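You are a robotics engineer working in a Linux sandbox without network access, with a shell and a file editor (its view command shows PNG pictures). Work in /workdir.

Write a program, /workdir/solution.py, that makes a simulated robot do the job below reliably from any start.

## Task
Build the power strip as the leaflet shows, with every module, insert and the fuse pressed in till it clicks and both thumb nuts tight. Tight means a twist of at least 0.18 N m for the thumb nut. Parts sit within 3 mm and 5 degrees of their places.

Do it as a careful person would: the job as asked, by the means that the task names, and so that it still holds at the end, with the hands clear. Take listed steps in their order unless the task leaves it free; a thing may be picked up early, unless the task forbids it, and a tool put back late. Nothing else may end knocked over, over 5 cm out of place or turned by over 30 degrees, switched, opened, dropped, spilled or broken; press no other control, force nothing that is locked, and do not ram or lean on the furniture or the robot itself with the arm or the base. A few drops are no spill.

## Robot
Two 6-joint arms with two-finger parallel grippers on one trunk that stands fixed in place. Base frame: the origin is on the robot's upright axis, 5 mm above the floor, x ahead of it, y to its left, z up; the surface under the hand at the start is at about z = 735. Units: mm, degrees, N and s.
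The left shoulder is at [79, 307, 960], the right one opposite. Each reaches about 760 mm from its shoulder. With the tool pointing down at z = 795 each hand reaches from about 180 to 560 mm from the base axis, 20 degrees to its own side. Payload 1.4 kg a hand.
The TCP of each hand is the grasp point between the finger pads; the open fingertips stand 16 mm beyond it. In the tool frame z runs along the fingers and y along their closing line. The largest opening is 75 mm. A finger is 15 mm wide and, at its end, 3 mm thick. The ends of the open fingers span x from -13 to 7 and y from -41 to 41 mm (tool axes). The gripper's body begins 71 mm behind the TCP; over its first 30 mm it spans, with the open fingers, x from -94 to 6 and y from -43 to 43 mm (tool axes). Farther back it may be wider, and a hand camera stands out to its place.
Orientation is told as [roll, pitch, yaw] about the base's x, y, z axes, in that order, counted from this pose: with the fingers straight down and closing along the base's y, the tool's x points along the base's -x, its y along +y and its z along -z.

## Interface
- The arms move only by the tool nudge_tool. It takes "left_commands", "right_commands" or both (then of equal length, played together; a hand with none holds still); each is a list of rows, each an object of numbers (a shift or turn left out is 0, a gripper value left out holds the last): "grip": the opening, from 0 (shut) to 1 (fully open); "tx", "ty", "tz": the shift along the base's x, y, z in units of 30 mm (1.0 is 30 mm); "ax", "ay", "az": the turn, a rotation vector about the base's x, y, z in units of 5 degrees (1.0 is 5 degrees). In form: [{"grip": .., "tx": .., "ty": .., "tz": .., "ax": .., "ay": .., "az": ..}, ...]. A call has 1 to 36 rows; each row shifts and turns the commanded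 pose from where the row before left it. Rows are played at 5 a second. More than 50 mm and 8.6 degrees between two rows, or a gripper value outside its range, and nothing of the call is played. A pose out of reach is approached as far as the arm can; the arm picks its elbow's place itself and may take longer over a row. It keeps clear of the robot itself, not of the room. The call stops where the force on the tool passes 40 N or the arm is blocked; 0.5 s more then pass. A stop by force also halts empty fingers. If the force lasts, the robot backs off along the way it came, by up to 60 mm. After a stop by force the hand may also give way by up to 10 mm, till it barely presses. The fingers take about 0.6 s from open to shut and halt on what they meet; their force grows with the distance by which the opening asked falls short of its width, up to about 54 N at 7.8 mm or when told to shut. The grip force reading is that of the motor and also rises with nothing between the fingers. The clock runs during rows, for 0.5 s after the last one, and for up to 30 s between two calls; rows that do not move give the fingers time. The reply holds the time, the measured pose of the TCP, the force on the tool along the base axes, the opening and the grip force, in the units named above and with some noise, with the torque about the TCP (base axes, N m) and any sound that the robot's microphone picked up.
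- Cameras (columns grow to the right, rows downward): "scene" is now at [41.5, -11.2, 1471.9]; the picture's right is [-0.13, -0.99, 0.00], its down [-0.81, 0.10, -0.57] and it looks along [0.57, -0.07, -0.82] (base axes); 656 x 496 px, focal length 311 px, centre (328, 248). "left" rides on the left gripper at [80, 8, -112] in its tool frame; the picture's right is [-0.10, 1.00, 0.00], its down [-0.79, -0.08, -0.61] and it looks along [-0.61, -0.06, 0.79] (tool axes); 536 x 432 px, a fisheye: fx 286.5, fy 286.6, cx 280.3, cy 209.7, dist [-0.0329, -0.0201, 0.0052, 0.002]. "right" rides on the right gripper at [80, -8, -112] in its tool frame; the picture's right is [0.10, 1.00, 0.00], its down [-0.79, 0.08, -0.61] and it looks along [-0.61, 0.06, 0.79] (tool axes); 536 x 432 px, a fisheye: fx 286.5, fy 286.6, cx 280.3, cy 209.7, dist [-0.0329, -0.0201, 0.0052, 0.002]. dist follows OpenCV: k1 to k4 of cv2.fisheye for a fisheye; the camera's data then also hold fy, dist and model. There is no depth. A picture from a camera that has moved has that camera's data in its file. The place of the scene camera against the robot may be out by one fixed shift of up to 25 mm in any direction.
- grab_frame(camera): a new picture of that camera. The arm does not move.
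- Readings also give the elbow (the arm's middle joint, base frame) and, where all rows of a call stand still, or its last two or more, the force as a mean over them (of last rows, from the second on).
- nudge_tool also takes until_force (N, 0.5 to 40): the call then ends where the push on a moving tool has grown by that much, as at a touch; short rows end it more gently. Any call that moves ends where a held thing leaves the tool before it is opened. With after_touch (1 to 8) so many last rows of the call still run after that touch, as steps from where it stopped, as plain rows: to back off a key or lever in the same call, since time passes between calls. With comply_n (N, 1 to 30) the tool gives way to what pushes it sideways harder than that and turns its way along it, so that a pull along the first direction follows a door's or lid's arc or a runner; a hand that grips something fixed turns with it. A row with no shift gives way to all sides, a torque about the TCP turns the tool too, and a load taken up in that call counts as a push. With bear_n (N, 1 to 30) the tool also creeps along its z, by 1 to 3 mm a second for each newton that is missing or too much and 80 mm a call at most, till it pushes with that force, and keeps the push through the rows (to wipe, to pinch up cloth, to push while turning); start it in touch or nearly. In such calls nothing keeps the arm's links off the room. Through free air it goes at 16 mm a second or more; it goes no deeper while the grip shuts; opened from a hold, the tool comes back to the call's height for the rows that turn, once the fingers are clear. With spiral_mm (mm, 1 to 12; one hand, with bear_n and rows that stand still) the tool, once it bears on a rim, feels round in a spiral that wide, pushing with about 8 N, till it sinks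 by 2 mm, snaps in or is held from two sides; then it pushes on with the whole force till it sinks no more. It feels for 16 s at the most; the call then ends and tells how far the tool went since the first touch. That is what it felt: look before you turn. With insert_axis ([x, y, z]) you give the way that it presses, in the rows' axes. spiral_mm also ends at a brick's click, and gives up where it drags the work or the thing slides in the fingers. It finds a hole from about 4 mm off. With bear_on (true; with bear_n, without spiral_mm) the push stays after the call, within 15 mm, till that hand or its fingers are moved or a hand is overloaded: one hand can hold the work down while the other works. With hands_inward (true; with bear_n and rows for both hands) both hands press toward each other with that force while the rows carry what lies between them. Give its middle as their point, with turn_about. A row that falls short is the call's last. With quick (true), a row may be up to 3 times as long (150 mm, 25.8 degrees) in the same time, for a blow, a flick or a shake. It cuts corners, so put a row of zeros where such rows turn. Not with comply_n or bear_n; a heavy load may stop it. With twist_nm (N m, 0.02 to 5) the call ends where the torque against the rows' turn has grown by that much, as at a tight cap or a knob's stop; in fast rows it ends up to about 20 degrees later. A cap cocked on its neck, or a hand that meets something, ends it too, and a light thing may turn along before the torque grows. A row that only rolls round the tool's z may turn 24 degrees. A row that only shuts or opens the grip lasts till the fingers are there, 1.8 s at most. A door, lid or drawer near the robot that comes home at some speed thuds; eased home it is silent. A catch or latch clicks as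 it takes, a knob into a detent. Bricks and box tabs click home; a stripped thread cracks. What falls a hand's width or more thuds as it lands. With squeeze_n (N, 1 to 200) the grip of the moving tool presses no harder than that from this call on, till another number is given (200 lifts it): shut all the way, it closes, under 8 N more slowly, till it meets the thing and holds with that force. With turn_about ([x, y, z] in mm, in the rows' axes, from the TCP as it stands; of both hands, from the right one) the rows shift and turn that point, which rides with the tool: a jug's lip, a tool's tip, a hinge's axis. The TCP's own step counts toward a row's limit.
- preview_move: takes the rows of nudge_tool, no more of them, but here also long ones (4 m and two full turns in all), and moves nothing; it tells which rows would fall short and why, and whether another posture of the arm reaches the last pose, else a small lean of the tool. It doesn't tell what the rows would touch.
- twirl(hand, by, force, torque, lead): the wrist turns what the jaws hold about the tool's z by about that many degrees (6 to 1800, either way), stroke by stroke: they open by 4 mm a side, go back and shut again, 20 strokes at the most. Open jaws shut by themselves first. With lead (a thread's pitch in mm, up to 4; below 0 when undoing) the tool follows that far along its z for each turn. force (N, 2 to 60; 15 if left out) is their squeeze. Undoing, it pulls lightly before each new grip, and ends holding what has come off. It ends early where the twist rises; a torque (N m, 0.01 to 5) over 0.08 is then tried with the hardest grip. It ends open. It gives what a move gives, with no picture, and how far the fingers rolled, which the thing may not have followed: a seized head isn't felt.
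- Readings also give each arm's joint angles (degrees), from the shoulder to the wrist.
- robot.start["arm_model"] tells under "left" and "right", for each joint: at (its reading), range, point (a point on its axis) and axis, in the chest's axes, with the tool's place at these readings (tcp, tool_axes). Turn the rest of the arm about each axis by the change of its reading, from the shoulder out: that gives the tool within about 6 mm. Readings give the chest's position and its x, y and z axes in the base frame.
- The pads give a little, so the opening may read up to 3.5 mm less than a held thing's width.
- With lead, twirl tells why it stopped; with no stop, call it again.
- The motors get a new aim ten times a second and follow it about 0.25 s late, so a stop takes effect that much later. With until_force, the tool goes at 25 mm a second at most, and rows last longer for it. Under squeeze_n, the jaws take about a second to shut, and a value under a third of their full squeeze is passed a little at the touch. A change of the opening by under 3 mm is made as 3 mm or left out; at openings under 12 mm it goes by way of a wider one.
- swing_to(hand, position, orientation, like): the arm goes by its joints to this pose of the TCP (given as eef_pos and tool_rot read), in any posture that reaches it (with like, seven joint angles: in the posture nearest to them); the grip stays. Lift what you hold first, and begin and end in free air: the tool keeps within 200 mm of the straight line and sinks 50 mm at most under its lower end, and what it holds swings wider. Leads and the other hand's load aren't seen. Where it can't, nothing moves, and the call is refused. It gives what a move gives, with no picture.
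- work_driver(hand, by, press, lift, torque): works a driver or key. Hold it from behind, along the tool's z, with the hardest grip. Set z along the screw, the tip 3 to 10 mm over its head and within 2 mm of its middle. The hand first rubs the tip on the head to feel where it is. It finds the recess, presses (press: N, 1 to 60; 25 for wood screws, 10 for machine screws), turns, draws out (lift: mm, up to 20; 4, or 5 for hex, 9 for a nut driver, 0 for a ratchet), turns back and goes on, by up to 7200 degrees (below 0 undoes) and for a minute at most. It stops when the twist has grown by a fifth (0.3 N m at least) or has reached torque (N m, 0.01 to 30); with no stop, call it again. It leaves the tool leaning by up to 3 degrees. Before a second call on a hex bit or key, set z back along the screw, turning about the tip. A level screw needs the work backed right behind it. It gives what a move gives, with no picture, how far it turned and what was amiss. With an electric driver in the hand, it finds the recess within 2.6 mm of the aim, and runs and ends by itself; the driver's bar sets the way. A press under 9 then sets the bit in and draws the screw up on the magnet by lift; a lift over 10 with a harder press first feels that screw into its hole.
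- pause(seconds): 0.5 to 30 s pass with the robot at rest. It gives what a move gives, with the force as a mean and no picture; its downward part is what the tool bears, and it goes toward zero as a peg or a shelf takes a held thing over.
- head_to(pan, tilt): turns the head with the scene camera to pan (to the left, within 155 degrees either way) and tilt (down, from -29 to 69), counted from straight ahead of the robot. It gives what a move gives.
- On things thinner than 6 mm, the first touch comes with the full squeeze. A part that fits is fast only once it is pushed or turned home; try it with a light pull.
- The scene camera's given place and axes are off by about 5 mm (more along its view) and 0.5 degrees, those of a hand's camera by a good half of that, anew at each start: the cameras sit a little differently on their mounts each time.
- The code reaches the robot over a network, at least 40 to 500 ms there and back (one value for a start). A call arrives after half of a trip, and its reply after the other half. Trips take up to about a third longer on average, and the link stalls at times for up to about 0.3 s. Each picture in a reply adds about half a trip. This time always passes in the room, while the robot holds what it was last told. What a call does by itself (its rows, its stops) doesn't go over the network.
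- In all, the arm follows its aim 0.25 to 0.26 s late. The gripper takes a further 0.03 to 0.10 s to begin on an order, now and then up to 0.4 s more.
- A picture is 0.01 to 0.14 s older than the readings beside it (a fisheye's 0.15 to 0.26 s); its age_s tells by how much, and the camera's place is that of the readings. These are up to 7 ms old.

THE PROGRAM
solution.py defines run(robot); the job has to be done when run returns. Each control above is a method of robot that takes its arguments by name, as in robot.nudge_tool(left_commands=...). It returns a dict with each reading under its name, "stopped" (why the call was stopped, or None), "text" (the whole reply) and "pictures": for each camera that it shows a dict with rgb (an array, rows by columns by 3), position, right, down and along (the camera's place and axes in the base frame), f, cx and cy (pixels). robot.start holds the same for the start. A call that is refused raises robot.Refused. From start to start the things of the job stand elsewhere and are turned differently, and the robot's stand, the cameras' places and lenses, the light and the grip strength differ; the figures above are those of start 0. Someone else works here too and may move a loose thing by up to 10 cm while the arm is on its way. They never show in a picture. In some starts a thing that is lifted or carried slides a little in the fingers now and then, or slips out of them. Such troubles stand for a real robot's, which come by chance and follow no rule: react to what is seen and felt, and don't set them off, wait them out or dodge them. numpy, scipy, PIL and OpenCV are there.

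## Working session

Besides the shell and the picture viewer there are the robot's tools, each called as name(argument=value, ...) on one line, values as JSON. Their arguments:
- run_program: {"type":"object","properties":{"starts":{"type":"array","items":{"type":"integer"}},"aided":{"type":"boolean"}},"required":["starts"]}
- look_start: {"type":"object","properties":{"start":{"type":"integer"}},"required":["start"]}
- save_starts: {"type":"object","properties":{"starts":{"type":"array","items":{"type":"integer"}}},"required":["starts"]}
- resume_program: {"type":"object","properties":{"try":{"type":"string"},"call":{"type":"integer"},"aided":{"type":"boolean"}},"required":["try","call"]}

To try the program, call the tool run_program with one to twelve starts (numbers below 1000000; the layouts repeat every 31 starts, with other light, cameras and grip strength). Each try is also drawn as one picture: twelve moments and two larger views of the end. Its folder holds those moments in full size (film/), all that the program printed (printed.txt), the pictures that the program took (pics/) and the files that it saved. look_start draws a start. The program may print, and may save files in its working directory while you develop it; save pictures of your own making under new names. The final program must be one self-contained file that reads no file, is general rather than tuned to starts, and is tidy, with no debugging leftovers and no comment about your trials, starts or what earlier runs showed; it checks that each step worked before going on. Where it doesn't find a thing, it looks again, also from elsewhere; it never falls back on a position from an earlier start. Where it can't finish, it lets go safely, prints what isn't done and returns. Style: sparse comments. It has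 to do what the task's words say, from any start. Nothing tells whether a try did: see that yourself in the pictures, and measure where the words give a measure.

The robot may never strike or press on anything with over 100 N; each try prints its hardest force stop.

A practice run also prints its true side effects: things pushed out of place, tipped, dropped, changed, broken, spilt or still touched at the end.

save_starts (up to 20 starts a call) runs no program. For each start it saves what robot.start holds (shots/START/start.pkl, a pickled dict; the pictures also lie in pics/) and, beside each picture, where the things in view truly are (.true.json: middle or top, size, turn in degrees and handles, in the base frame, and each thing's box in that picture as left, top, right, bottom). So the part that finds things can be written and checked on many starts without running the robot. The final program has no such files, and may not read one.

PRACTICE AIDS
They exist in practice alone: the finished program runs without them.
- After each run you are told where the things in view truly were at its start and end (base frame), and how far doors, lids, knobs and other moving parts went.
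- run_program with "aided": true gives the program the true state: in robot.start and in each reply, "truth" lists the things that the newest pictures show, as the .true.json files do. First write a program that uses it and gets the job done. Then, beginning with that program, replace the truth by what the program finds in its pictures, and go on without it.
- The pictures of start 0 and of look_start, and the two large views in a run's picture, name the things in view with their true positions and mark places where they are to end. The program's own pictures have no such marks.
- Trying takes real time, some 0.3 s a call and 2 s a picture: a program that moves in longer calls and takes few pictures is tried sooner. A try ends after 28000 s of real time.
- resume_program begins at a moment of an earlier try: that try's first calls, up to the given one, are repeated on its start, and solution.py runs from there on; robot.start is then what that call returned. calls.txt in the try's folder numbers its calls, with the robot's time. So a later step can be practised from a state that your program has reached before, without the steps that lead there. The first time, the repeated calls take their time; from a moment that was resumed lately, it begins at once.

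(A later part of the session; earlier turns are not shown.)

```bash
cd /workdir && cat src/k_job.py
```

```text
# ---------------------------------------------------------------- handling

ROUGH, FINE = np.array([1.2, 1.2, 1.3, 2, 2, 2]), np.array([0.5, 0.5, 1.5, 1, 1, 0.8])


class Handling(Scout):
    """Takes parts up, puts them down and regrasps them."""

    def planner(self, part):
        return Planner(self.belief, self.arms, self.relief(part))

    def look(self, arm, *parts):
        """Takes a picture and learns from the channel and these parts; gives the fit of each."""
        view = self.picture(arm)
        return [self.belief.anchor(view, self.channel)] + [self.belief.verify(view, part) for part in parts]

    def rise(self, arm, height=HOVER, **options):
        self.glide(arm, raised(self.tool(arm), height), rest=4, **options)

    def take(self, part, move):
        arm, belief = move.arm, self.belief
        planned = belief.pose(part) @ move.grasp
        self.banned.append((arm, planned))
        self.travel(arm, raised(planned, HOVER), gap=move.width + SPARE, rest=4)
        self.confirm(self.picture(arm), part)
        tool = belief.pose(part) @ move.grasp
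        if np.abs(offset(planned, tool)).max() > 12:
            raise Trouble(f"the {part.kind} lies otherwise than planned")
        self.glide(arm, raised(tool, 8))
        self.glide(arm, tool, 3)
        self.settle(arm, tool, ROUGH, shift(0, 0, 12), 3)
        arm.play(gap=0, rest=4)
        if abs(arm.gap + 0.65 - move.width) > 2 + move.skew / 2:
            raise Trouble(f"the fingers missed the {part.kind}")
        tool, ideal = self.tool(arm), inv(move.grasp)
        error = offset(np.eye(4), inv(tool) @ belief.pose(part) @ move.grasp) * [1, 0, 1, 0, 1, 0]
        belief.put(part, arm, tool @ moved(np.eye(4), error) @ ideal, np.array([0.7, 0.3, 0.7, 0.6, 1.2, 0.6]) * (1 + move.skew / 3))
        self.rise(arm, HOVER + 15)

    def carry(self, part, pose, stride=6, tolerances=None, **options):
        arm, tool = part.carrier, pose @ inv(part.local)
        self.glide(arm, tool, stride, **options)
        if tolerances is not None:
            self.settle(arm, tool, tolerances, part.local)

    def let_go(self, part, spare):
        arm = part.carrier
        arm.relax()
        self.belief.put(part, None, self.belief.pose(part), [1, 1, 1.5, 1.5, 1.5, 2])
        arm.play(gap=arm.gap + spare, rest=3)
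        self.rise(arm)

    def put_down(self, part, pose):
        arm = part.carrier
        self.travel(arm, raised(pose, HOVER) @ inv(part.local), rest=4)
        self.look(arm, part)
        self.carry(part, raised(pose, 4), 8, ROUGH * [3, 3, 2, 1, 1, 1])
        self.carry(part, raised(pose, -2), 2)
        self.let_go(part, SPARE)
        self.belief.put(part, None, shift(*self.belief.pose(part)[:2, 3] - pose[:2, 3], 0) @ pose, LYING)
        self.confirm(self.picture(arm), part)

    def fetch(self, kind, goals, force):
        """Gets a part of this kind into a hand, held so that it can go to a goal; gives the part and that goal."""
        for _ in range(6):
            loose = [part for part in self.known(kind) if not part.carrier] or [self.seek(kind, [])]
            self.inspect(loose[0])
            plans = [(self.planner(part).first_move(part, goals, force, self.banned), part) for part in loose]
            move, part = min(plans, key=lambda plan: plan[0].cost)
            if move.cost == np.inf:
                self.draw_near(part)
                continue
            self.take(part, move)
            if move.final:
                return part, move.target
            self.put_down(part, move.target)
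        raise Trouble(f"the {kind} can't be turned the right way")

    def fingertips(self, part, point, force):
        """The best arm and tool pose for setting shut fingertips on a point of a part."""
        leans = [turn(1, tilt) @ DOWN @ turn(2, roll) for tilt in range(0, 76, 8) for roll in (0, 90, 180, 270)]
        tools = (shift(point) @ YAWS[:, None] @ leans).reshape(-1, 4, 4)
        lowest = np.clip(-40 * tools[:, 2, :2], [-6, -2.5], [7, 2.5])
        tools, planner = tools @ shift(-np.c_[lowest, np.full(len(tools), 16)]), self.planner(part)
        costs = np.array([planner.effort(arm, tools, -SPARE, force) for arm in self.arms]) + 4 * (1 + tools[:, 2, 2])
        if costs.min() == np.inf:
            raise Trouble(f"no hand can reach the {part.kind}")
        return self.arms[costs.min(1).argmin()], tools[costs.min(0).argmin()]

    def draw_near(self, part):
        """Slides a part that can't be grasped towards the robot, with shut fingertips on its top."""
        belief = self.belief
        middle = middle_of(part.kind, belief.scale, belief.pose(part))
        arm, tool = self.fingertips(part, middle + (middle[2] - belief.table) * UP, 0)
        hold = inv(belief.pose(part)) @ tool
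        self.travel(arm, raised(tool, HOVER), gap=30, rest=4)
        self.confirm(self.picture(arm), part)
        tool, relief = belief.pose(part) @ hold, self.relief(part)
        inward = unit((shoulder(arm.side) - middle) * [1, 1, 0])
        ways = [np.outer(np.arange(0, 71, 10), turn(2, veer)[:3, :3] @ inward) for veer in (0, -25, 25, -50, 50)]
        way = max(ways, key=lambda way: min(relief.room[relief.cell(middle + way[2:])].min(), 40))
        self.glide(arm, raised(tool, 4), gap=0)
        self.settle(arm, raised(tool, 4), 2 * ROUGH, shift(0, 0, 16), 2)
        self.lose(part)
        self.traces[part.kind] += way[-2]
        for step in way:
            self.bear(arm, shift(step) @ tool, 16 * UP, -3 * UP)
        arm.relax()
        self.rise(arm)

    def recover(self):
        """Gets the hands empty and clear after a trouble."""
        for arm in set(self.arms) - self.parked:
            part = self.load(arm)
            if part and arm.gap < 4:
                self.lose(part)
            arm.relax()
            arm.play(gap=0 if self.load(arm) or arm.gap < 4 else arm.gap + 6, rest=3, squeeze_n=200)
            self.rise(arm)
        self.check_channel()
        for part in filter(None, map(self.load, self.arms)):
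            planner, arm = self.planner(part), part.carrier
            rest = resting(part.kind, self.belief.scale, self.belief.pose(part), 0)
            stages, costs = planner.stages(part.kind, [shift(*-rest[:2, 3], 0) @ rest])
            costs = np.minimum(costs, 20) + np.minimum(planner.effort(arm, stages @ inv(part.local), arm.gap), 30)
            self.put_down(part, stages[costs.argmin()])


# ---------------------------------------------------------------- the job

SEATED = np.array([0.5, 0.4, 1.2, 0.4, 0.4, 0.4])   # how far a part may be off in its seat
NUT_TWIST = 0.3     # N m, well over what counts as tight, as the reading is rough


@dataclass(eq=False)
class Seat:
    """A part's place on the channel. The other heights count from there."""
    kind: str
    x: float
    z: float
    mouth: float        # where the part first meets a rim
    inside: float       # where it has surely entered
    drops: tuple        # where the fingers may leave it
    push: float         # the force with which it is put in
    part: Part = None
    done: bool = False
    idle_twist: float = None


def leaflet_steps():
    return ([Seat(kind, (bay - 2.5) * BAY, FLOOR, MODULE_H if bay else WALL_TOP - FLOOR, 6, (0,), 10) for bay, kind in enumerate(MODULES)]
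            + [Seat("end block", side * STUD_X, FLOOR, STUD_TOP - FLOOR, 3, (0, 24), 3) for side in (-1, 1)]
            + [Seat("fuse", -2.5 * BAY, FLOOR + 16, 20, 15, (9,), 5)]
            + [Seat(kind, 2.5 * BAY + side * POCKET_X, FLOOR + 20, 16, 11, (6,), 5)
               for kind, side in (("blue insert", -1), ("yellow insert", 1))]
            + [Seat("cover", 0, 20.5, 22.6, 8, (0,), 5)]
            + [Seat("nut", side * STUD_X, 41.2, 14, 10, (6,), 4) for side in (-1, 1)])


class Assembly(Handling):
    """Carries out the leaflet's steps."""

    def __init__(self, robot):
        super().__init__(robot)
        self.seats = leaflet_steps()

    def build(self):
        self.survey()
        for seat in self.seats:
            self.persist(self.install, seat)
        self.persist(self.tighten, self.seats[-2])   # drawing down the second nut can ease the first

    def persist(self, step, seat, attempts=8):
        self.banned, seat.done = [], False
        for left in reversed(range(attempts)):
            try:
                if left < attempts - 1:
                    self.recover()
                step(seat)
                seat.done = True
                return
            except Trouble as trouble:
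                print(f"{seat.kind}: {trouble}")
                if not left:
                    raise

    def install(self, seat):
        if seat.part is None:
            self.insert(seat)
        if seat.kind == "nut":
            self.tighten(seat)
        elif self.hosts(seat):
            self.poke(seat)

    def hosts(self, seat):
        """The seats of the module that a fuse or an insert goes into: one or none."""
        return [other for other in self.seats[:6] if other.z < seat.z and abs(other.x - seat.x) < BAY / 3]

    def home(self, seat, like=None):
        """The pose of a part that is home in its seat, turned the way that is most like another pose."""
        base, place = self.channel, np.array([seat.x, 0, seat.z])
        for host in self.hosts(seat):
            base, place = host.part, place - [host.x, 0, host.z]
        poses = self.belief.pose(base) @ shift(place * self.belief.scale) @ twins(seat.kind)
        return poses[0 if like is None else (poses[:, :3, 0] @ like[:3, 0]).argmax()]

    def height(self, part, goal):
        return self.belief.pose(part)[2, 3] - goal[2, 3]

    def lower(self, part, goal, depth):
        """Goes straight down till the held part is stopped or is less than so high above its goal."""
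        while (height := self.height(part, goal)) > depth:
            part.carrier.sink(8)
            if self.height(part, goal) > height - 4.5:
                break

    def press(self, part, goal, force):
        tool = raised(goal, self.height(part, goal)) @ inv(part.local)
        self.bear(part.carrier, tool, part.local[:3, 3], -force * UP)

    def press_home(self, part, goal, first):
        """Presses harder and harder till there is a click."""
        for force in np.arange(first, MOST_FORCE + 1, 4):
            if not part.carrier.clicked:
                self.press(part, goal, force)

    def aim_at(self, seat, arm, *parts):
        """Looks at a seat from where the hand is, and at these parts."""
        fits = self.look(arm, *(host.part for host in self.hosts(seat)), *parts)
        if not fits[0].good:
            raise Trouble("the channel isn't where it should be")
        return fits[-1].good

    def insert(self, seat):
        """Fetches a part and leaves it in its seat; a module is pressed home while it is held."""
        scale, module = self.belief.scale, seat in self.seats[:6]
        goals = [(raised(self.home(seat), drop * scale), 4 * rank) for rank, drop in enumerate(seat.drops)]
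        part, target = self.fetch(seat.kind, goals, MOST_FORCE - 8 if module else seat.push)
        arm, mouth, drop = part.carrier, seat.mouth * scale, target[2, 3] - self.home(seat)[2, 3]
        self.travel(arm, raised(self.home(seat, target), mouth + 30) @ inv(part.local), rest=4)
        self.aim_at(seat, arm, part)
        arm.clicked = False
        for spread in (0.1, 0.4, 0.7, 1):
            self.carry(part, raised(self.home(seat, target), mouth + 8), rest=4)
            self.aim_at(seat, arm, part)
            goal = self.home(seat, target)
            if self.enter(part, goal, mouth, max(seat.inside * scale, drop + 3), seat.push * (0.9 + 1.5 * spread), spread):
                break
            self.glide(arm, raised(self.tool(arm), mouth + 6 - self.height(part, goal)))
        else:
            raise Trouble(f"the {seat.kind} doesn't find its way in")
        if module:
            self.press_home(part, goal, 12)
        else:
            self.lower(part, goal, drop + 3)
        self.let_go(part, 7)
        self.admit(seat, part, arm, seat.inside if seat.drops[0] else 2.5)

    def enter(self, part, goal, mouth, inside, force, spread):
        """Pecks round a rim, so high above its goal, till the held part sinks to the height that counts as inside."""
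        arm, rim, bias = part.carrier, mouth, 0
        for aside in spread * np.array([(0, 0), (1, 1), (-1, -1), (1, -1), (-1, 1)]):
            bias = self.settle(arm, raised(goal, rim + 3) @ shift(*aside, 0) @ inv(part.local), FINE, part.local, 4, bias)
            self.lower(part, goal, inside)
            height, before = self.height(part, goal), np.inf
            while inside < height < before - 3 and not arm.clicked:
                self.press(part, goal, force)
                height, before = self.height(part, goal), height
            if height <= inside or arm.clicked:
                return True
            rim = min(height, mouth + 1.5)
        return False

    def admit(self, seat, part, arm, proud):
        """Looks whether a part stands in its seat, no more than so high. If so, it goes with the channel from now on."""
        belief, view = self.belief, self.picture(arm)
        belief.anchor(view, self.channel)
        goal, others = self.home(seat, belief.pose(part)), belief.bodies(part)
        heights = np.arange(0, max(self.height(part, goal), proud) + 7, 2.5)
        fits = [refine(view, belief.body(part).at(raised(goal, height)), stiffness(SEATED), others, (3, 2)) for height in heights]
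        height = heights[np.argmax([fit.merit for fit in fits])]
        belief.put(part, self.channel, raised(goal, height), SEATED)
        fit = belief.measure(view, part, 0.5)
        seat.part = part if arm.clicked or fit.good and self.height(part, goal) < proud else None
        if not seat.part:
            belief.put(part, None, belief.pose(part), [2, 2, 3, 3, 3, 3])
            raise Trouble(f"the {seat.kind} doesn't sit in its place")
        if arm.clicked and self.height(part, goal) > 2:
            belief.put(part, self.channel, goal, SEATED)

    def poke(self, seat):
        """Presses a fuse or an insert home with shut fingertips."""
        belief, part = self.belief, seat.part
        top = apply(self.home(seat), extent(seat.kind)[2] * belief.scale * UP)
        arm, tool = self.fingertips(part, top, MOST_FORCE - 8)
        tips = Part(seat.kind, inv(tool) @ self.home(seat), arm)
        self.travel(arm, raised(tool, HOVER), gap=30, rest=4)
        self.aim_at(seat, arm)
        arm.clicked = False
        self.admit(seat, part, arm, seat.mouth)
        goal = self.home(seat)
        self.carry(tips, raised(goal, self.height(part, goal) + 4), 8, ROUGH, gap=0)
        self.lower(tips, goal, -5)
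        self.press_home(tips, goal, 4)
        arm.relax()
        self.rise(arm, 15)
        self.rise(arm, HOVER - 15, gap=30)
        self.admit(seat, part, arm, 1.2)

    def stroke(self, seat):
        """The arm and the tool poses, from a nut's seat, of the best clockwise stroke that a hand can give it."""
        planner, width = self.planner(seat.part), extent("nut")[0] * self.belief.scale
        best = 0, None, ()
        for arm, tilt in itertools.product(self.arms, range(-56, 37, 8)):
            arc = shift(11 * UP) @ turn(2, np.arange(540, 0, -7.5)) @ turn(1, tilt) @ DOWN @ shift(0, 0, BITE - 16)
            worth = 1 / (3 + planner.effort(arm, self.home(seat) @ arc, width - 6))
            runs, count = ndimage.label(worth > 0.55 * worth.max())
            for run in range(1, count + 1):
                best = max(best, (worth[runs == run].sum(), arm, arc[runs == run]), key=lambda way: way[0])
        if len(best[2]) < 4:
            raise Trouble("no hand can turn the nut")
        return best[1:]

    def tighten(self, seat):
        """Runs a nut down with a grip so light that it slips at the end, then twists it tight with a hard one."""
        belief, (arm, arc) = self.belief, self.stroke(seat)
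        opening, turns = extent("nut")[0] * belief.scale + 11, (len(arc) - 1) * 7.5 / 360
        self.travel(arm, raised(self.home(seat) @ arc[0], HOVER), gap=opening, rest=4)
        self.aim_at(seat, arm)
        arm.clicked = False
        self.admit(seat, seat.part, arm, seat.mouth - 2)
        self.glide(arm, self.home(seat) @ arc[0], 6)
        twists, snug = [], seat.idle_twist is not None and self.height(seat.part, self.home(seat)) < 1
        for count in range(int(12 / turns)):
            if count % 3 == 2:
                arm.play(rest=2)
                self.aim_at(seat, arm)
            tools = self.home(seat) @ arc
            self.settle(arm, tools[0], ROUGH * 1.5, shift(0, 0, 12), 2)
            path = np.array([belief.joints(arm, tool) for tool in tools])
            if snug or count * turns > 8:
                reached, tight = self.wring(arm, path, seat.idle_twist)
                snug = False
            else:
                arm.play(gap=0, rest=1, squeeze_n=22)
                arm.follow(path + strain(arm.side, path, 12 * UP, -3 * UP) * (count * turns < 1.2))
                reached, tight, snug = len(path), False, count * turns > 2 and arm.twist > seat.idle_twist + 0.1
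                twists += [arm.twist] * (not snug)
                seat.idle_twist = np.median(twists)
            arm.play([arm.q] * 2)
            arm.play(gap=opening, rest=1, squeeze_n=200)
            if tight:
                self.rise(arm)
                return self.admit(seat, seat.part, arm, 2.5)
            arm.follow(path[:reached][::-1])
        raise Trouble("the nut doesn't get tight")

    def wring(self, arm, path, idle):
        """Turns on in small steps with a hard grip; gives how far along the path it got and whether the twist is reached."""
        arm.play(gap=0, rest=3)
        twists, lead = [idle], drag(arm.side, path[0]) * np.sign(path[1] - path[0])
        for index, (a, b) in enumerate(zip(path, path[1:])):
            for aim in ((a + b) / 2, b):
                arm.play([aim + lead], rest=1)
                twists.append(arm.twist)
                if np.mean(twists[-2:]) > idle + NUT_TWIST:
                    return index + 2, True
        return len(path), False


def run(robot):
    job = Assembly(robot)
    try:
        job.build()
    except Trouble as trouble:
        print(f"Giving up: {trouble}")
        with contextlib.suppress(Trouble):
            job.recover()
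    for arm in job.arms:
        job.park(arm)
    undone = [seat.kind for seat in job.seats if not seat.done]
    print("Not done: " + ", ".join(undone) if undone else "The power strip is built.")
```

```bash
cd /workdir && cat src/h_plan.py src/j_scout.py
```

```text
# ---------------------------------------------------------------- planning of grasps and regrasps

HOVER = 45.0        # height from which a hand looks and comes straight down
SPARE = 16.0        # by how much the open fingers are wider than what they take
BITE = 4.5          # how far the fingertips reach past the point that they hold
MOST_FORCE = 36.0
YAWS = turn(2, np.arange(0, 360, 15))
GRIP_HEIGHT = {"end block": 22, "blue insert": 21, "yellow insert": 21, "fuse": 26.5, "nut": 9.5, "cover": 10}


def grasps(kind, scale):
    """Tool poses in the part's frame, with the width between the fingers and a cost for holding it badly."""
    size, height = extent(kind) * scale, GRIP_HEIGHT.get(kind, 26) * scale
    pads, tips = [(0, 16 - BITE, 0), (3.5, 12.5, 0.6), (-2.5, 12.5, 0.6)], [(5, 14, 1.5), (-4, 14, 1.5)]
    if size[1] > 30:
        pads, tips = pads[:1], [(0, 22, 1.5), (7, 24, 3), (-6, 24, 3)]
    ways = [(shift(0, 0, height), size[1], 0, pads), (shift(0, 0, size[2] / 2) @ turn(0, 90), size[2], 2, pads + tips)]
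    if kind == "cover":
        ways = [(shift(x, 0, height), size[1], abs(x) / 25, [*pads, (0, 15, 1)]) for x in range(-75, 76, 25)]
    elif kind not in ROUND:
        ways.append((shift(0, 0, height) @ turn(2, 90), size[0], 0.5, pads))
        ways += [(shift(0, 0, height - 4) @ turn(2, 90 * i), size[1 - i], 0.5, tips) for i in (0, 1)]
    found = [(frame @ turn(2, flip) @ turn(1, tilt) @ DOWN @ shift(-x, 0, -z), width, cost + extra)
             for frame, width, cost, spots in ways for x, z, extra in spots for flip in (0, 180) for tilt in range(-180, 180, 6)]
    return [np.array(column) for column in zip(*found)]


def hand_points():
    """Points on the hand's skin for shut fingers; for each, which way it moves as they open."""
    points = []
    for z in (16, 13, 9, 5, 0, -5, -11, -18, -26, -34, -42, -50, -63):
        back, thick = np.interp(z, (-50, -33, 16), (-94, -54, -6)), np.interp(z, (-50, -9, 16), (30, 7, 2.5))
        for side in (-1, 1):
            points += [(x, side * (thick + SPARE / 2), z, side) for x in np.linspace(back, 7, 3 + int((7 - back) / 25))]
            points += [(x, side * y, z, side) for x in (back, 7) for y in (0, thick / 2 + SPARE / 4)]
    points += [(x, y, -63, 0) for x in (-94, -60, -26, 7) for y in (-40, -13, 13, 40)]
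    points += [(x, y, z, 0) for x, z in ((86, -106), (99, -120), (86, -134), (45, -118)) for y in (-20, 20)]
    points += [(-44 + r * np.cos(a), r * np.sin(a), z, 0) for r, z in ((45, -90), (32, -125), (50, -166), (45, -210))
               for a in np.arange(8) * np.pi / 4]
    return np.array(points)


HAND = hand_points()


class Relief:
    """The heights of all that stands on the table, swollen by several margins."""
    CORNER, CELLS, CELL, MARGINS = np.array([-100, -900]), (550, 900), 2.0, (1, 4, 8, 14)
    BARE, VOID, CLUTTER = -99, -20, 48

    def __init__(self, table, ground, lumps):
        """The ground holds heights on the grid. Each lump is a set of points whose hull reaches down to the table."""
        warp = np.c_[np.eye(2) * CELL, (GRID[0, 0, :2] - self.CORNER)[::-1]] / self.CELL
        ground = cv2.warpAffine(ground, warp, self.CELLS[::-1], flags=cv2.INTER_NEAREST, borderValue=self.VOID)
        self.table, heights = table, np.zeros(self.CELLS, np.float32)
        beam = np.array([(x, y, 890) for x in (-100, 146) for y in (-900, 900)])
        bases = [shoulder(side) + 60 * turn(2, np.arange(0, 360, 30))[:, :3, 0] + 90 * UP for side in (-1, 1)]
        for lump in sorted([beam, *bases, *lumps], key=lambda points: points[:, 2].max()):
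            hull = cv2.convexHull(((lump[:, :2] - self.CORNER) / self.CELL * 16)[:, ::-1].astype(np.int32))
            cv2.fillConvexPoly(heights, hull, float(lump[:, 2].max()), shift=4)
        heights = np.maximum(heights, ground + np.float32(table))
        discs = [cv2.getStructuringElement(cv2.MORPH_ELLIPSE, (int(m / self.CELL) * 2 + 1,) * 2) for m in self.MARGINS]
        self.maps = np.stack([cv2.dilate(heights, disc) + m for disc, m in zip(discs, self.MARGINS)], -1)
        self.room = cv2.distanceTransform((heights < table + self.BARE + 1).astype(np.uint8), cv2.DIST_L2, 5) * self.CELL

    def cell(self, points):
        index = np.clip(np.round((points[..., :2] - self.CORNER) / self.CELL).astype(int), 0, np.array(self.CELLS) - 1)
        return index[..., 0], index[..., 1]

    def clearance(self, tools, points):
        """How high a set of points that rides with the tool stays over everything, at each tool pose."""
        points = points @ tools[:, :3, :3].transpose(0, 2, 1) + tools[:, None, :3, 3]
        return (points[..., 2] - np.maximum(self.maps[self.cell(points)][..., -1], self.table + 30)).min(1)

    def crowding(self, tools, widths):
        """A cost for how near the hand comes to things at each tool pose; infinite where it would touch."""
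        points = HAND[:, :3] @ tools[:, :3, :3].transpose(0, 2, 1) + tools[:, None, :3, 3]
        points += (np.reshape(widths, (-1, 1)) / 2 * HAND[:, 3])[..., None] * tools[:, None, :3, 1]
        broken, tip = (points[..., 2:] < self.maps[self.cell(points)]).sum(-1), HAND[:, 2] > -30
        over = points[..., 2] - self.table
        cost = np.array([0, 0.05, 0.3, 1.2, np.inf])[broken[:, tip].max(1)]
        cost += np.array([0, 0.7, 3, np.inf, np.inf])[broken[:, ~tip].max(1)]
        return cost + pinch(over[:, tip].min(1), 1.2, 3) / 3 + pinch(over[:, ~tip].min(1), 5, 15)


def pinch(room, least, ample):
    """A cost that grows as some room shrinks from ample to the least that will do."""
    return np.where(room < least, np.inf, 3 * np.clip((ample - room) / (ample - least), 0, 1) ** 2)


@dataclass
class Move:
    arm: Arm
    grasp: np.ndarray    # the tool's pose in the part's frame
    width: float
    skew: float
    target: np.ndarray   # where the part goes
    final: bool
    cost: float


class Planner:
    def __init__(self, belief, arms, relief):
        self.belief, self.arms, self.relief = belief, arms, relief

    def effort(self, arm, tools, widths, force=0.0):
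        """A cost for working at each tool pose, coming from above and pressing down; infinite where it can't be."""
        q, above = (inverse(arm.side, raised(tools, height)) for height in (0, HOVER))
        lean = np.degrees(np.arccos(np.clip(-tools[:, 2, 2], -1, 1)))
        cost = (lean / 45) ** 2 + (q[:, 4] / 70) ** 2 + (q[:, 5] / 200) ** 2 + pinch(q[:, 2], 0, 70)
        cost += pinch(room_of(q), 1, 12) / 2 + pinch(room_of(above), -1, 4) / 3
        for i in np.array_split(np.flatnonzero(cost < np.inf), 1 + len(cost) // 2000):
            cost[i] += self.relief.crowding(tools[i], np.broadcast_to(widths, len(cost))[i])
            i = i[cost[i] < np.inf]
            read = self.belief.readings(arm, q[i], rounds=2)
            cost[i] += pinch(room_of(read), 2.5, 12) / 2 + pinch(room_of(read + above[i] - q[i]), -2, 4) / 3
            if force:
                cost[i] += pinch(room_of(read + strain(arm.side, q[i], 12 * UP, -force * UP)), -1, 4)
        return cost

    def chart(self, poses, holds, widths, force=0.0):
        """The effort for each pose of a part, each arm and each grasp."""
        costs = np.full((len(poses), len(self.arms), len(holds)), np.inf, np.float32)
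        ups = np.array(poses)[:, 2, :3]
        i, j = np.nonzero((np.abs(ups @ holds[:, :3, 1].T) < 0.17) & (ups @ holds[:, :3, 2].T < -0.42))
        for k, arm in enumerate(self.arms):
            costs[i, k, j] = self.effort(arm, np.array(poses)[i] @ holds[j], widths[j], force)
        return costs

    def first_move(self, part, goals, force, banned):
        """The first of the moves that best take a part to a goal, by way of free spots if need be.

        Each goal is a pose with a cost."""
        kind, scale, pose = part.kind, self.belief.scale, self.belief.pose(part)
        holds, widths, flaws = grasps(kind, scale)
        targets = np.concatenate([goal @ twins(kind) for goal, _ in goals])
        to_go, finals = np.repeat([cost for _, cost in goals], len(twins(kind))), len(targets)
        places, toll = self.chart(targets, holds, widths, force), flaws + 5

        def best(skew=0):
            """With a skew the fingers close askew, which only does for moving the part as it lies."""
            askew = moved(pose, np.r_[0, 0, 0, skew * UP], middle_of(kind, scale, pose))
            spins = inv(pose) @ askew @ twins(kind)[:None if kind in ROUND else 1]
            picks = self.chart(pose @ spins, holds, widths + abs(skew) / 3)
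            for arm, tool in banned:
                alike = np.einsum("ijab,ab->ij", (pose @ spins[:, None] @ holds)[..., :3, :3], tool[:3, :3]) > 2.985
                picks[:, self.arms.index(arm)][alike] += 8
            barred = (np.arange(len(targets)) < finals) | (targets[:, 2, 2] - pose[2, 2] > 0.5)
            onward = places + np.where(barred & bool(skew), np.inf, to_go)[:, None, None]
            total = picks + toll + onward.min(0) + abs(skew) / 2
            spin, arm, hold = np.unravel_index(total.argmin(), total.shape)
            target = onward[:, arm, hold].argmin()
            return Move(self.arms[arm], spins[spin] @ holds[hold], widths[hold] + abs(skew) / 3, abs(skew),
                        targets[target] @ inv(spins[spin]), target < finals, total.min())

        moves = [best()]
        if moves[0].cost > 11:
            lean = angle(pose[2, :3], UP)
            ways = [rest for rest in rests(kind, scale) if lean > 135 or min(angle(rest[2, :3], up) for up in (UP, pose[2, :3])) < 20]
            stages, risk = self.stages(kind, ways)
            staged = self.chart(stages, holds, widths)
            targets, places, to_go = np.r_[targets, stages], np.r_[places, staged], np.r_[to_go, np.full(len(stages), np.inf)]
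            for _ in range(4):
                left = (staged + toll + (places + to_go[:, None, None]).min(0)).min((1, 2)).reshape(-1, len(YAWS))
                free = (kind in ROUND) & (np.abs(stages[::len(YAWS), 2, 2:3]) > 0.9)
                to_go[finals:] = np.where(free, left.min(1, keepdims=True), left).ravel() + risk
            moves = [best(skew) for skew in (0, -12, 12, -24, 24)[:1 if kind == "cover" else None]]
        return min(moves, key=lambda move: move.cost)

    def stages(self, kind, ways):
        """Poses in which a part can be left at some well spread free spots, and a cost for each."""
        places = np.array(list(itertools.product(range(200, 640, 10), range(-450, 450, 10))), float)
        merit = 3 * np.minimum(self.relief.room[self.relief.cell(places)], 60) - 0.1 * norm(places - [380, 0], axis=1)
        spots, apart = [], np.full(len(places), 150.0)
        for _ in range(12):
            spots.append(places[(merit + apart).argmax()])
            apart = np.minimum(apart, norm(places - spots[-1], axis=1))
        stages = np.concatenate([shift(*spot, self.belief.table) @ YAWS @ rest for rest in ways for spot in spots])
        length, width, height = extent(kind) * self.belief.scale
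        spine = np.array([(x, 0, height / 2, 1) for x in np.linspace(-1, 1, 9) * (length - width) / 2])
        room = self.relief.room[self.relief.cell(spine @ stages.transpose(0, 2, 1))].min(1) - np.hypot(width, height) / 2
        return stages, pinch(room, 6, 45) + (kind == "fuse") * stages[:, 2, 2] * 4


# ---------------------------------------------------------------- surveying the table

KIT = {"cover": 1, "fuse module": 1, "white module": 2, "red module": 1, "charger": 1, "data module": 1,
       "end block": 2, "fuse": 1, "blue insert": 1, "yellow insert": 1, "nut": 2}


class Scout(Rig):
    """Finds the channel, the parts and what else lies about, and finds them again when they have moved."""

    def survey(self):
        belief = self.belief
        search = self.find_channel()
        leaflet = search.leaflet(belief.pose(self.channel)).pose
        belief.put(Part("leaflet"), None, raised(leaflet, belief.table - leaflet[2, 3]), 3 * LYING)
        belief.measure(search.view, belief.parts[-1], 0.5)
        for arm in self.arms:
            self.calibrate(arm)
        searches = [self.overview()]
        belief.measure(searches[0].view, self.channel, 0.6)
        for kind, count in KIT.items():
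            with contextlib.suppress(Trouble):
                while len(self.known(kind)) < count:
                    self.seek(kind, searches)
        belief.orient(searches[0].view)
        bare, strange, shown = np.any([search.ground() for search in searches], axis=0)
        unfit = ~bare & (strange | ~shown)
        feet = [apply(body.pose, body.bounds() * np.array([1, 0, 0]))[:, :2] for body in belief.bodies()]
        sides = ConvexHull(np.concatenate(feet)).equations
        among = (GRID[..., :2] @ sides[:, :2].T + sides[:, 2]).max(-1) < 15    # only between the parts is there table for sure
        self.ground[:] = np.where(among & ~opened(unfit, 7), Relief.BARE, Relief.VOID)
        self.ground[opened(unfit & ~opened(unfit, 110), 12)] = Relief.CLUTTER

    def known(self, kind):
        return [part for part in self.belief.parts if part.kind == kind]

    def overview(self, pan=0):
        for arm in self.arms:
            self.park(arm)
        self.robot.head_to(pan=pan, tilt=55)
        return Search(self.belief, self.picture())

    def find_channel(self):
        belief = self.belief
        for pan in (0, 20, -20):
            search = self.overview(pan)
            for lead in search.leads("channel"):
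                fit = search.identify("channel", lead, np.eye(4))
                belief.put(self.channel, None, resting("channel", 1, fit.pose, belief.table), 5 * LYING)
                if fit.colour > 0.3 and belief.measure(search.view, self.channel, 0.65).good:
                    return search
                belief.forget(self.channel)
        raise Trouble("the channel isn't in sight")

    def check_channel(self):
        """Follows the channel if it has been moved."""
        belief, search = self.belief, self.overview()
        if not belief.measure(search.view, self.channel, 0.6).good:
            body, others = belief.assembly(self.channel)
            poses = [shift(x, y, 0) @ body.pose @ turn(2, yaw) for x in (-80, 0, 80) for y in (-80, 0, 80) for yaw in range(-30, 31, 3)]
            fit = search.best_fit(body, others, poses, 45)
            if fit.share > 0.55:
                belief.put(self.channel, None, resting("channel", 1, fit.pose, belief.table), LYING)

    def calibrate(self, arm):
        """Learns an arm's flaws by looking at the whole channel, then at its nearer half, from several sides."""
        tried, found = [], 0
        while found < 7:
            if len(tried) > found + 8:
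                raise Trouble(f"the {arm.name} hand doesn't see the channel")
            channel = self.belief.pose(self.channel)
            along = np.linspace(-190 if found < 3 else 0, 190, 7) * np.sign(channel[1, 0]) * arm.side
            view = self.peer(apply(channel, np.outer(along, [1, 0, 0])), 330 - 15 * found, tried, [arm], OPEN - 8 * found)
            self.belief.measure(view, Part("fingers", np.eye(4), arm), 0.7)
            if self.belief.anchor(view, self.channel, 0.72).good:
                found += 1
                if found < 3:
                    self.belief.review(view, self.channel)
            elif (len(tried) - found) % 3 == 2:
                self.check_channel()

    def peer(self, points, distance, tried, arms=None, gap=OPEN, directions=(-UP,)):
        """Takes a picture of some points with the hand that has the best view."""
        ways = [(*self.viewpoint(arm, points, distance, tried, directions), arm) for arm in arms or self.arms]
        tool, cost, arm = min(ways, key=lambda way: way[1] + 0.5 * (way[2] in self.parked))
        if cost == np.inf:
            raise Trouble(f"no hand can look at {np.round(np.mean(points, axis=0))}")
        tried.append(tool)
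        self.travel(arm, tool, gap=gap, rest=4)
        return self.picture(arm)

    def lookouts(self, kind, searches):
        """Where to look for a part: where it last was, at the leads from the head's camera, then all over."""
        if kind in self.traces:
            yield from [np.r_[self.traces.pop(kind)[:2], 90]] * 2
        for pan in (0, 25, -25):
            scene = searches[0] if searches and not searches[0].view.arm and not pan else self.overview(pan)
            leads = scene.leads(kind, 4 if pan else 6)
            seen = [any(search.view.arm and norm(search.view.eye[:2] - lead[:2]) < 100 for search in searches) for lead in leads]
            yield from leads[np.argsort(seen, kind="stable")][:2 if pan else 4]
        yield from ((x, y, 90) for y in range(-550, 551, 220) for x in (240, 450, 660))

    def seek(self, kind, searches):
        """Looks about till it has found one more part of a kind."""
        count, tried = len(self.known(kind)), []
        for x, y, yaw, *_ in self.lookouts(kind, searches):
            spine = np.outer(np.linspace(-0.5, 0.5, 7), [extent(kind)[0], 0, 0])
            points = apply(shift(x, y, self.belief.table + 15) @ turn(2, yaw), spine)
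            with contextlib.suppress(Trouble):
                view = self.peer(points, 310 if kind == "cover" else 250, tried)
                self.belief.anchor(view, self.channel)
                searches.append(self.notice(view, kind))
            if len(self.known(kind)) > count:
                return self.known(kind)[-1]
            del tried[:-1]
        raise Trouble(f"the {kind} isn't to be found")

    def notice(self, view, wanted):
        """Takes note of the missing parts that a view shows. Only the wanted kind is tried on all its faces."""
        belief, search = self.belief, Search(self.belief, view)
        for kind, count in KIT.items():
            for lead in search.leads(kind, 3) if len(self.known(kind)) < count else ():
                if len(self.known(kind)) == count or norm(np.r_[lead[:2], belief.table] - view.eye) > 400:
                    continue
                ways = rests(kind, belief.scale)
                fit = search.identify(kind, lead, ways.pop(int(extent(kind).argmax() == 2)))
                if kind == wanted and fit.share < 0.85:
                    rivals = [search.identify(kind, lead, rest) for rest in ways]
                    fit = max([fit] + [rival for rival in rivals if rival.share > fit.share + 0.08], key=lambda fit: fit.merit)
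                if search.convinces(kind, fit, 0.77 if kind == wanted else 0.82):
                    belief.put(Part(kind, unsure="insert" in kind), None, resting(kind, belief.scale, fit.pose, belief.table), LYING)
                    belief.measure(view, belief.parts[-1], 0.6)
        return search

    def lose(self, part):
        self.traces[part.kind] = self.belief.pose(part)[:3, 3]
        self.belief.forget(part)

    def confirm(self, view, part):
        """Makes sure that a loose part lies as it is thought to, or else forgets it."""
        belief = self.belief
        belief.anchor(view, self.channel)
        good = belief.verify(view, part).good
        if part.kind not in (*ROUND, "cover") and middle_of(part.kind, belief.scale, belief.pose(part))[2] < belief.table + 25:
            part.unsure &= belief.review(view, part) < 4
            good = good or belief.verify(view, part).good
        if not good:
            self.lose(part)
            raise Trouble(f"the {part.kind} isn't where it should be")

    def inspect(self, part):
        """Looks along a lying insert till it is clear which end is the open one."""
        tried = []
        while part.unsure and len(tried) < 3:
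            pose = self.belief.pose(part)
            directions = unit([side * pose[:3, 2] - 1.1 * UP for side in (-1, 1)])
            self.confirm(self.peer([middle_of(part.kind, self.belief.scale, pose)], 200, tried, directions=directions), part)
```

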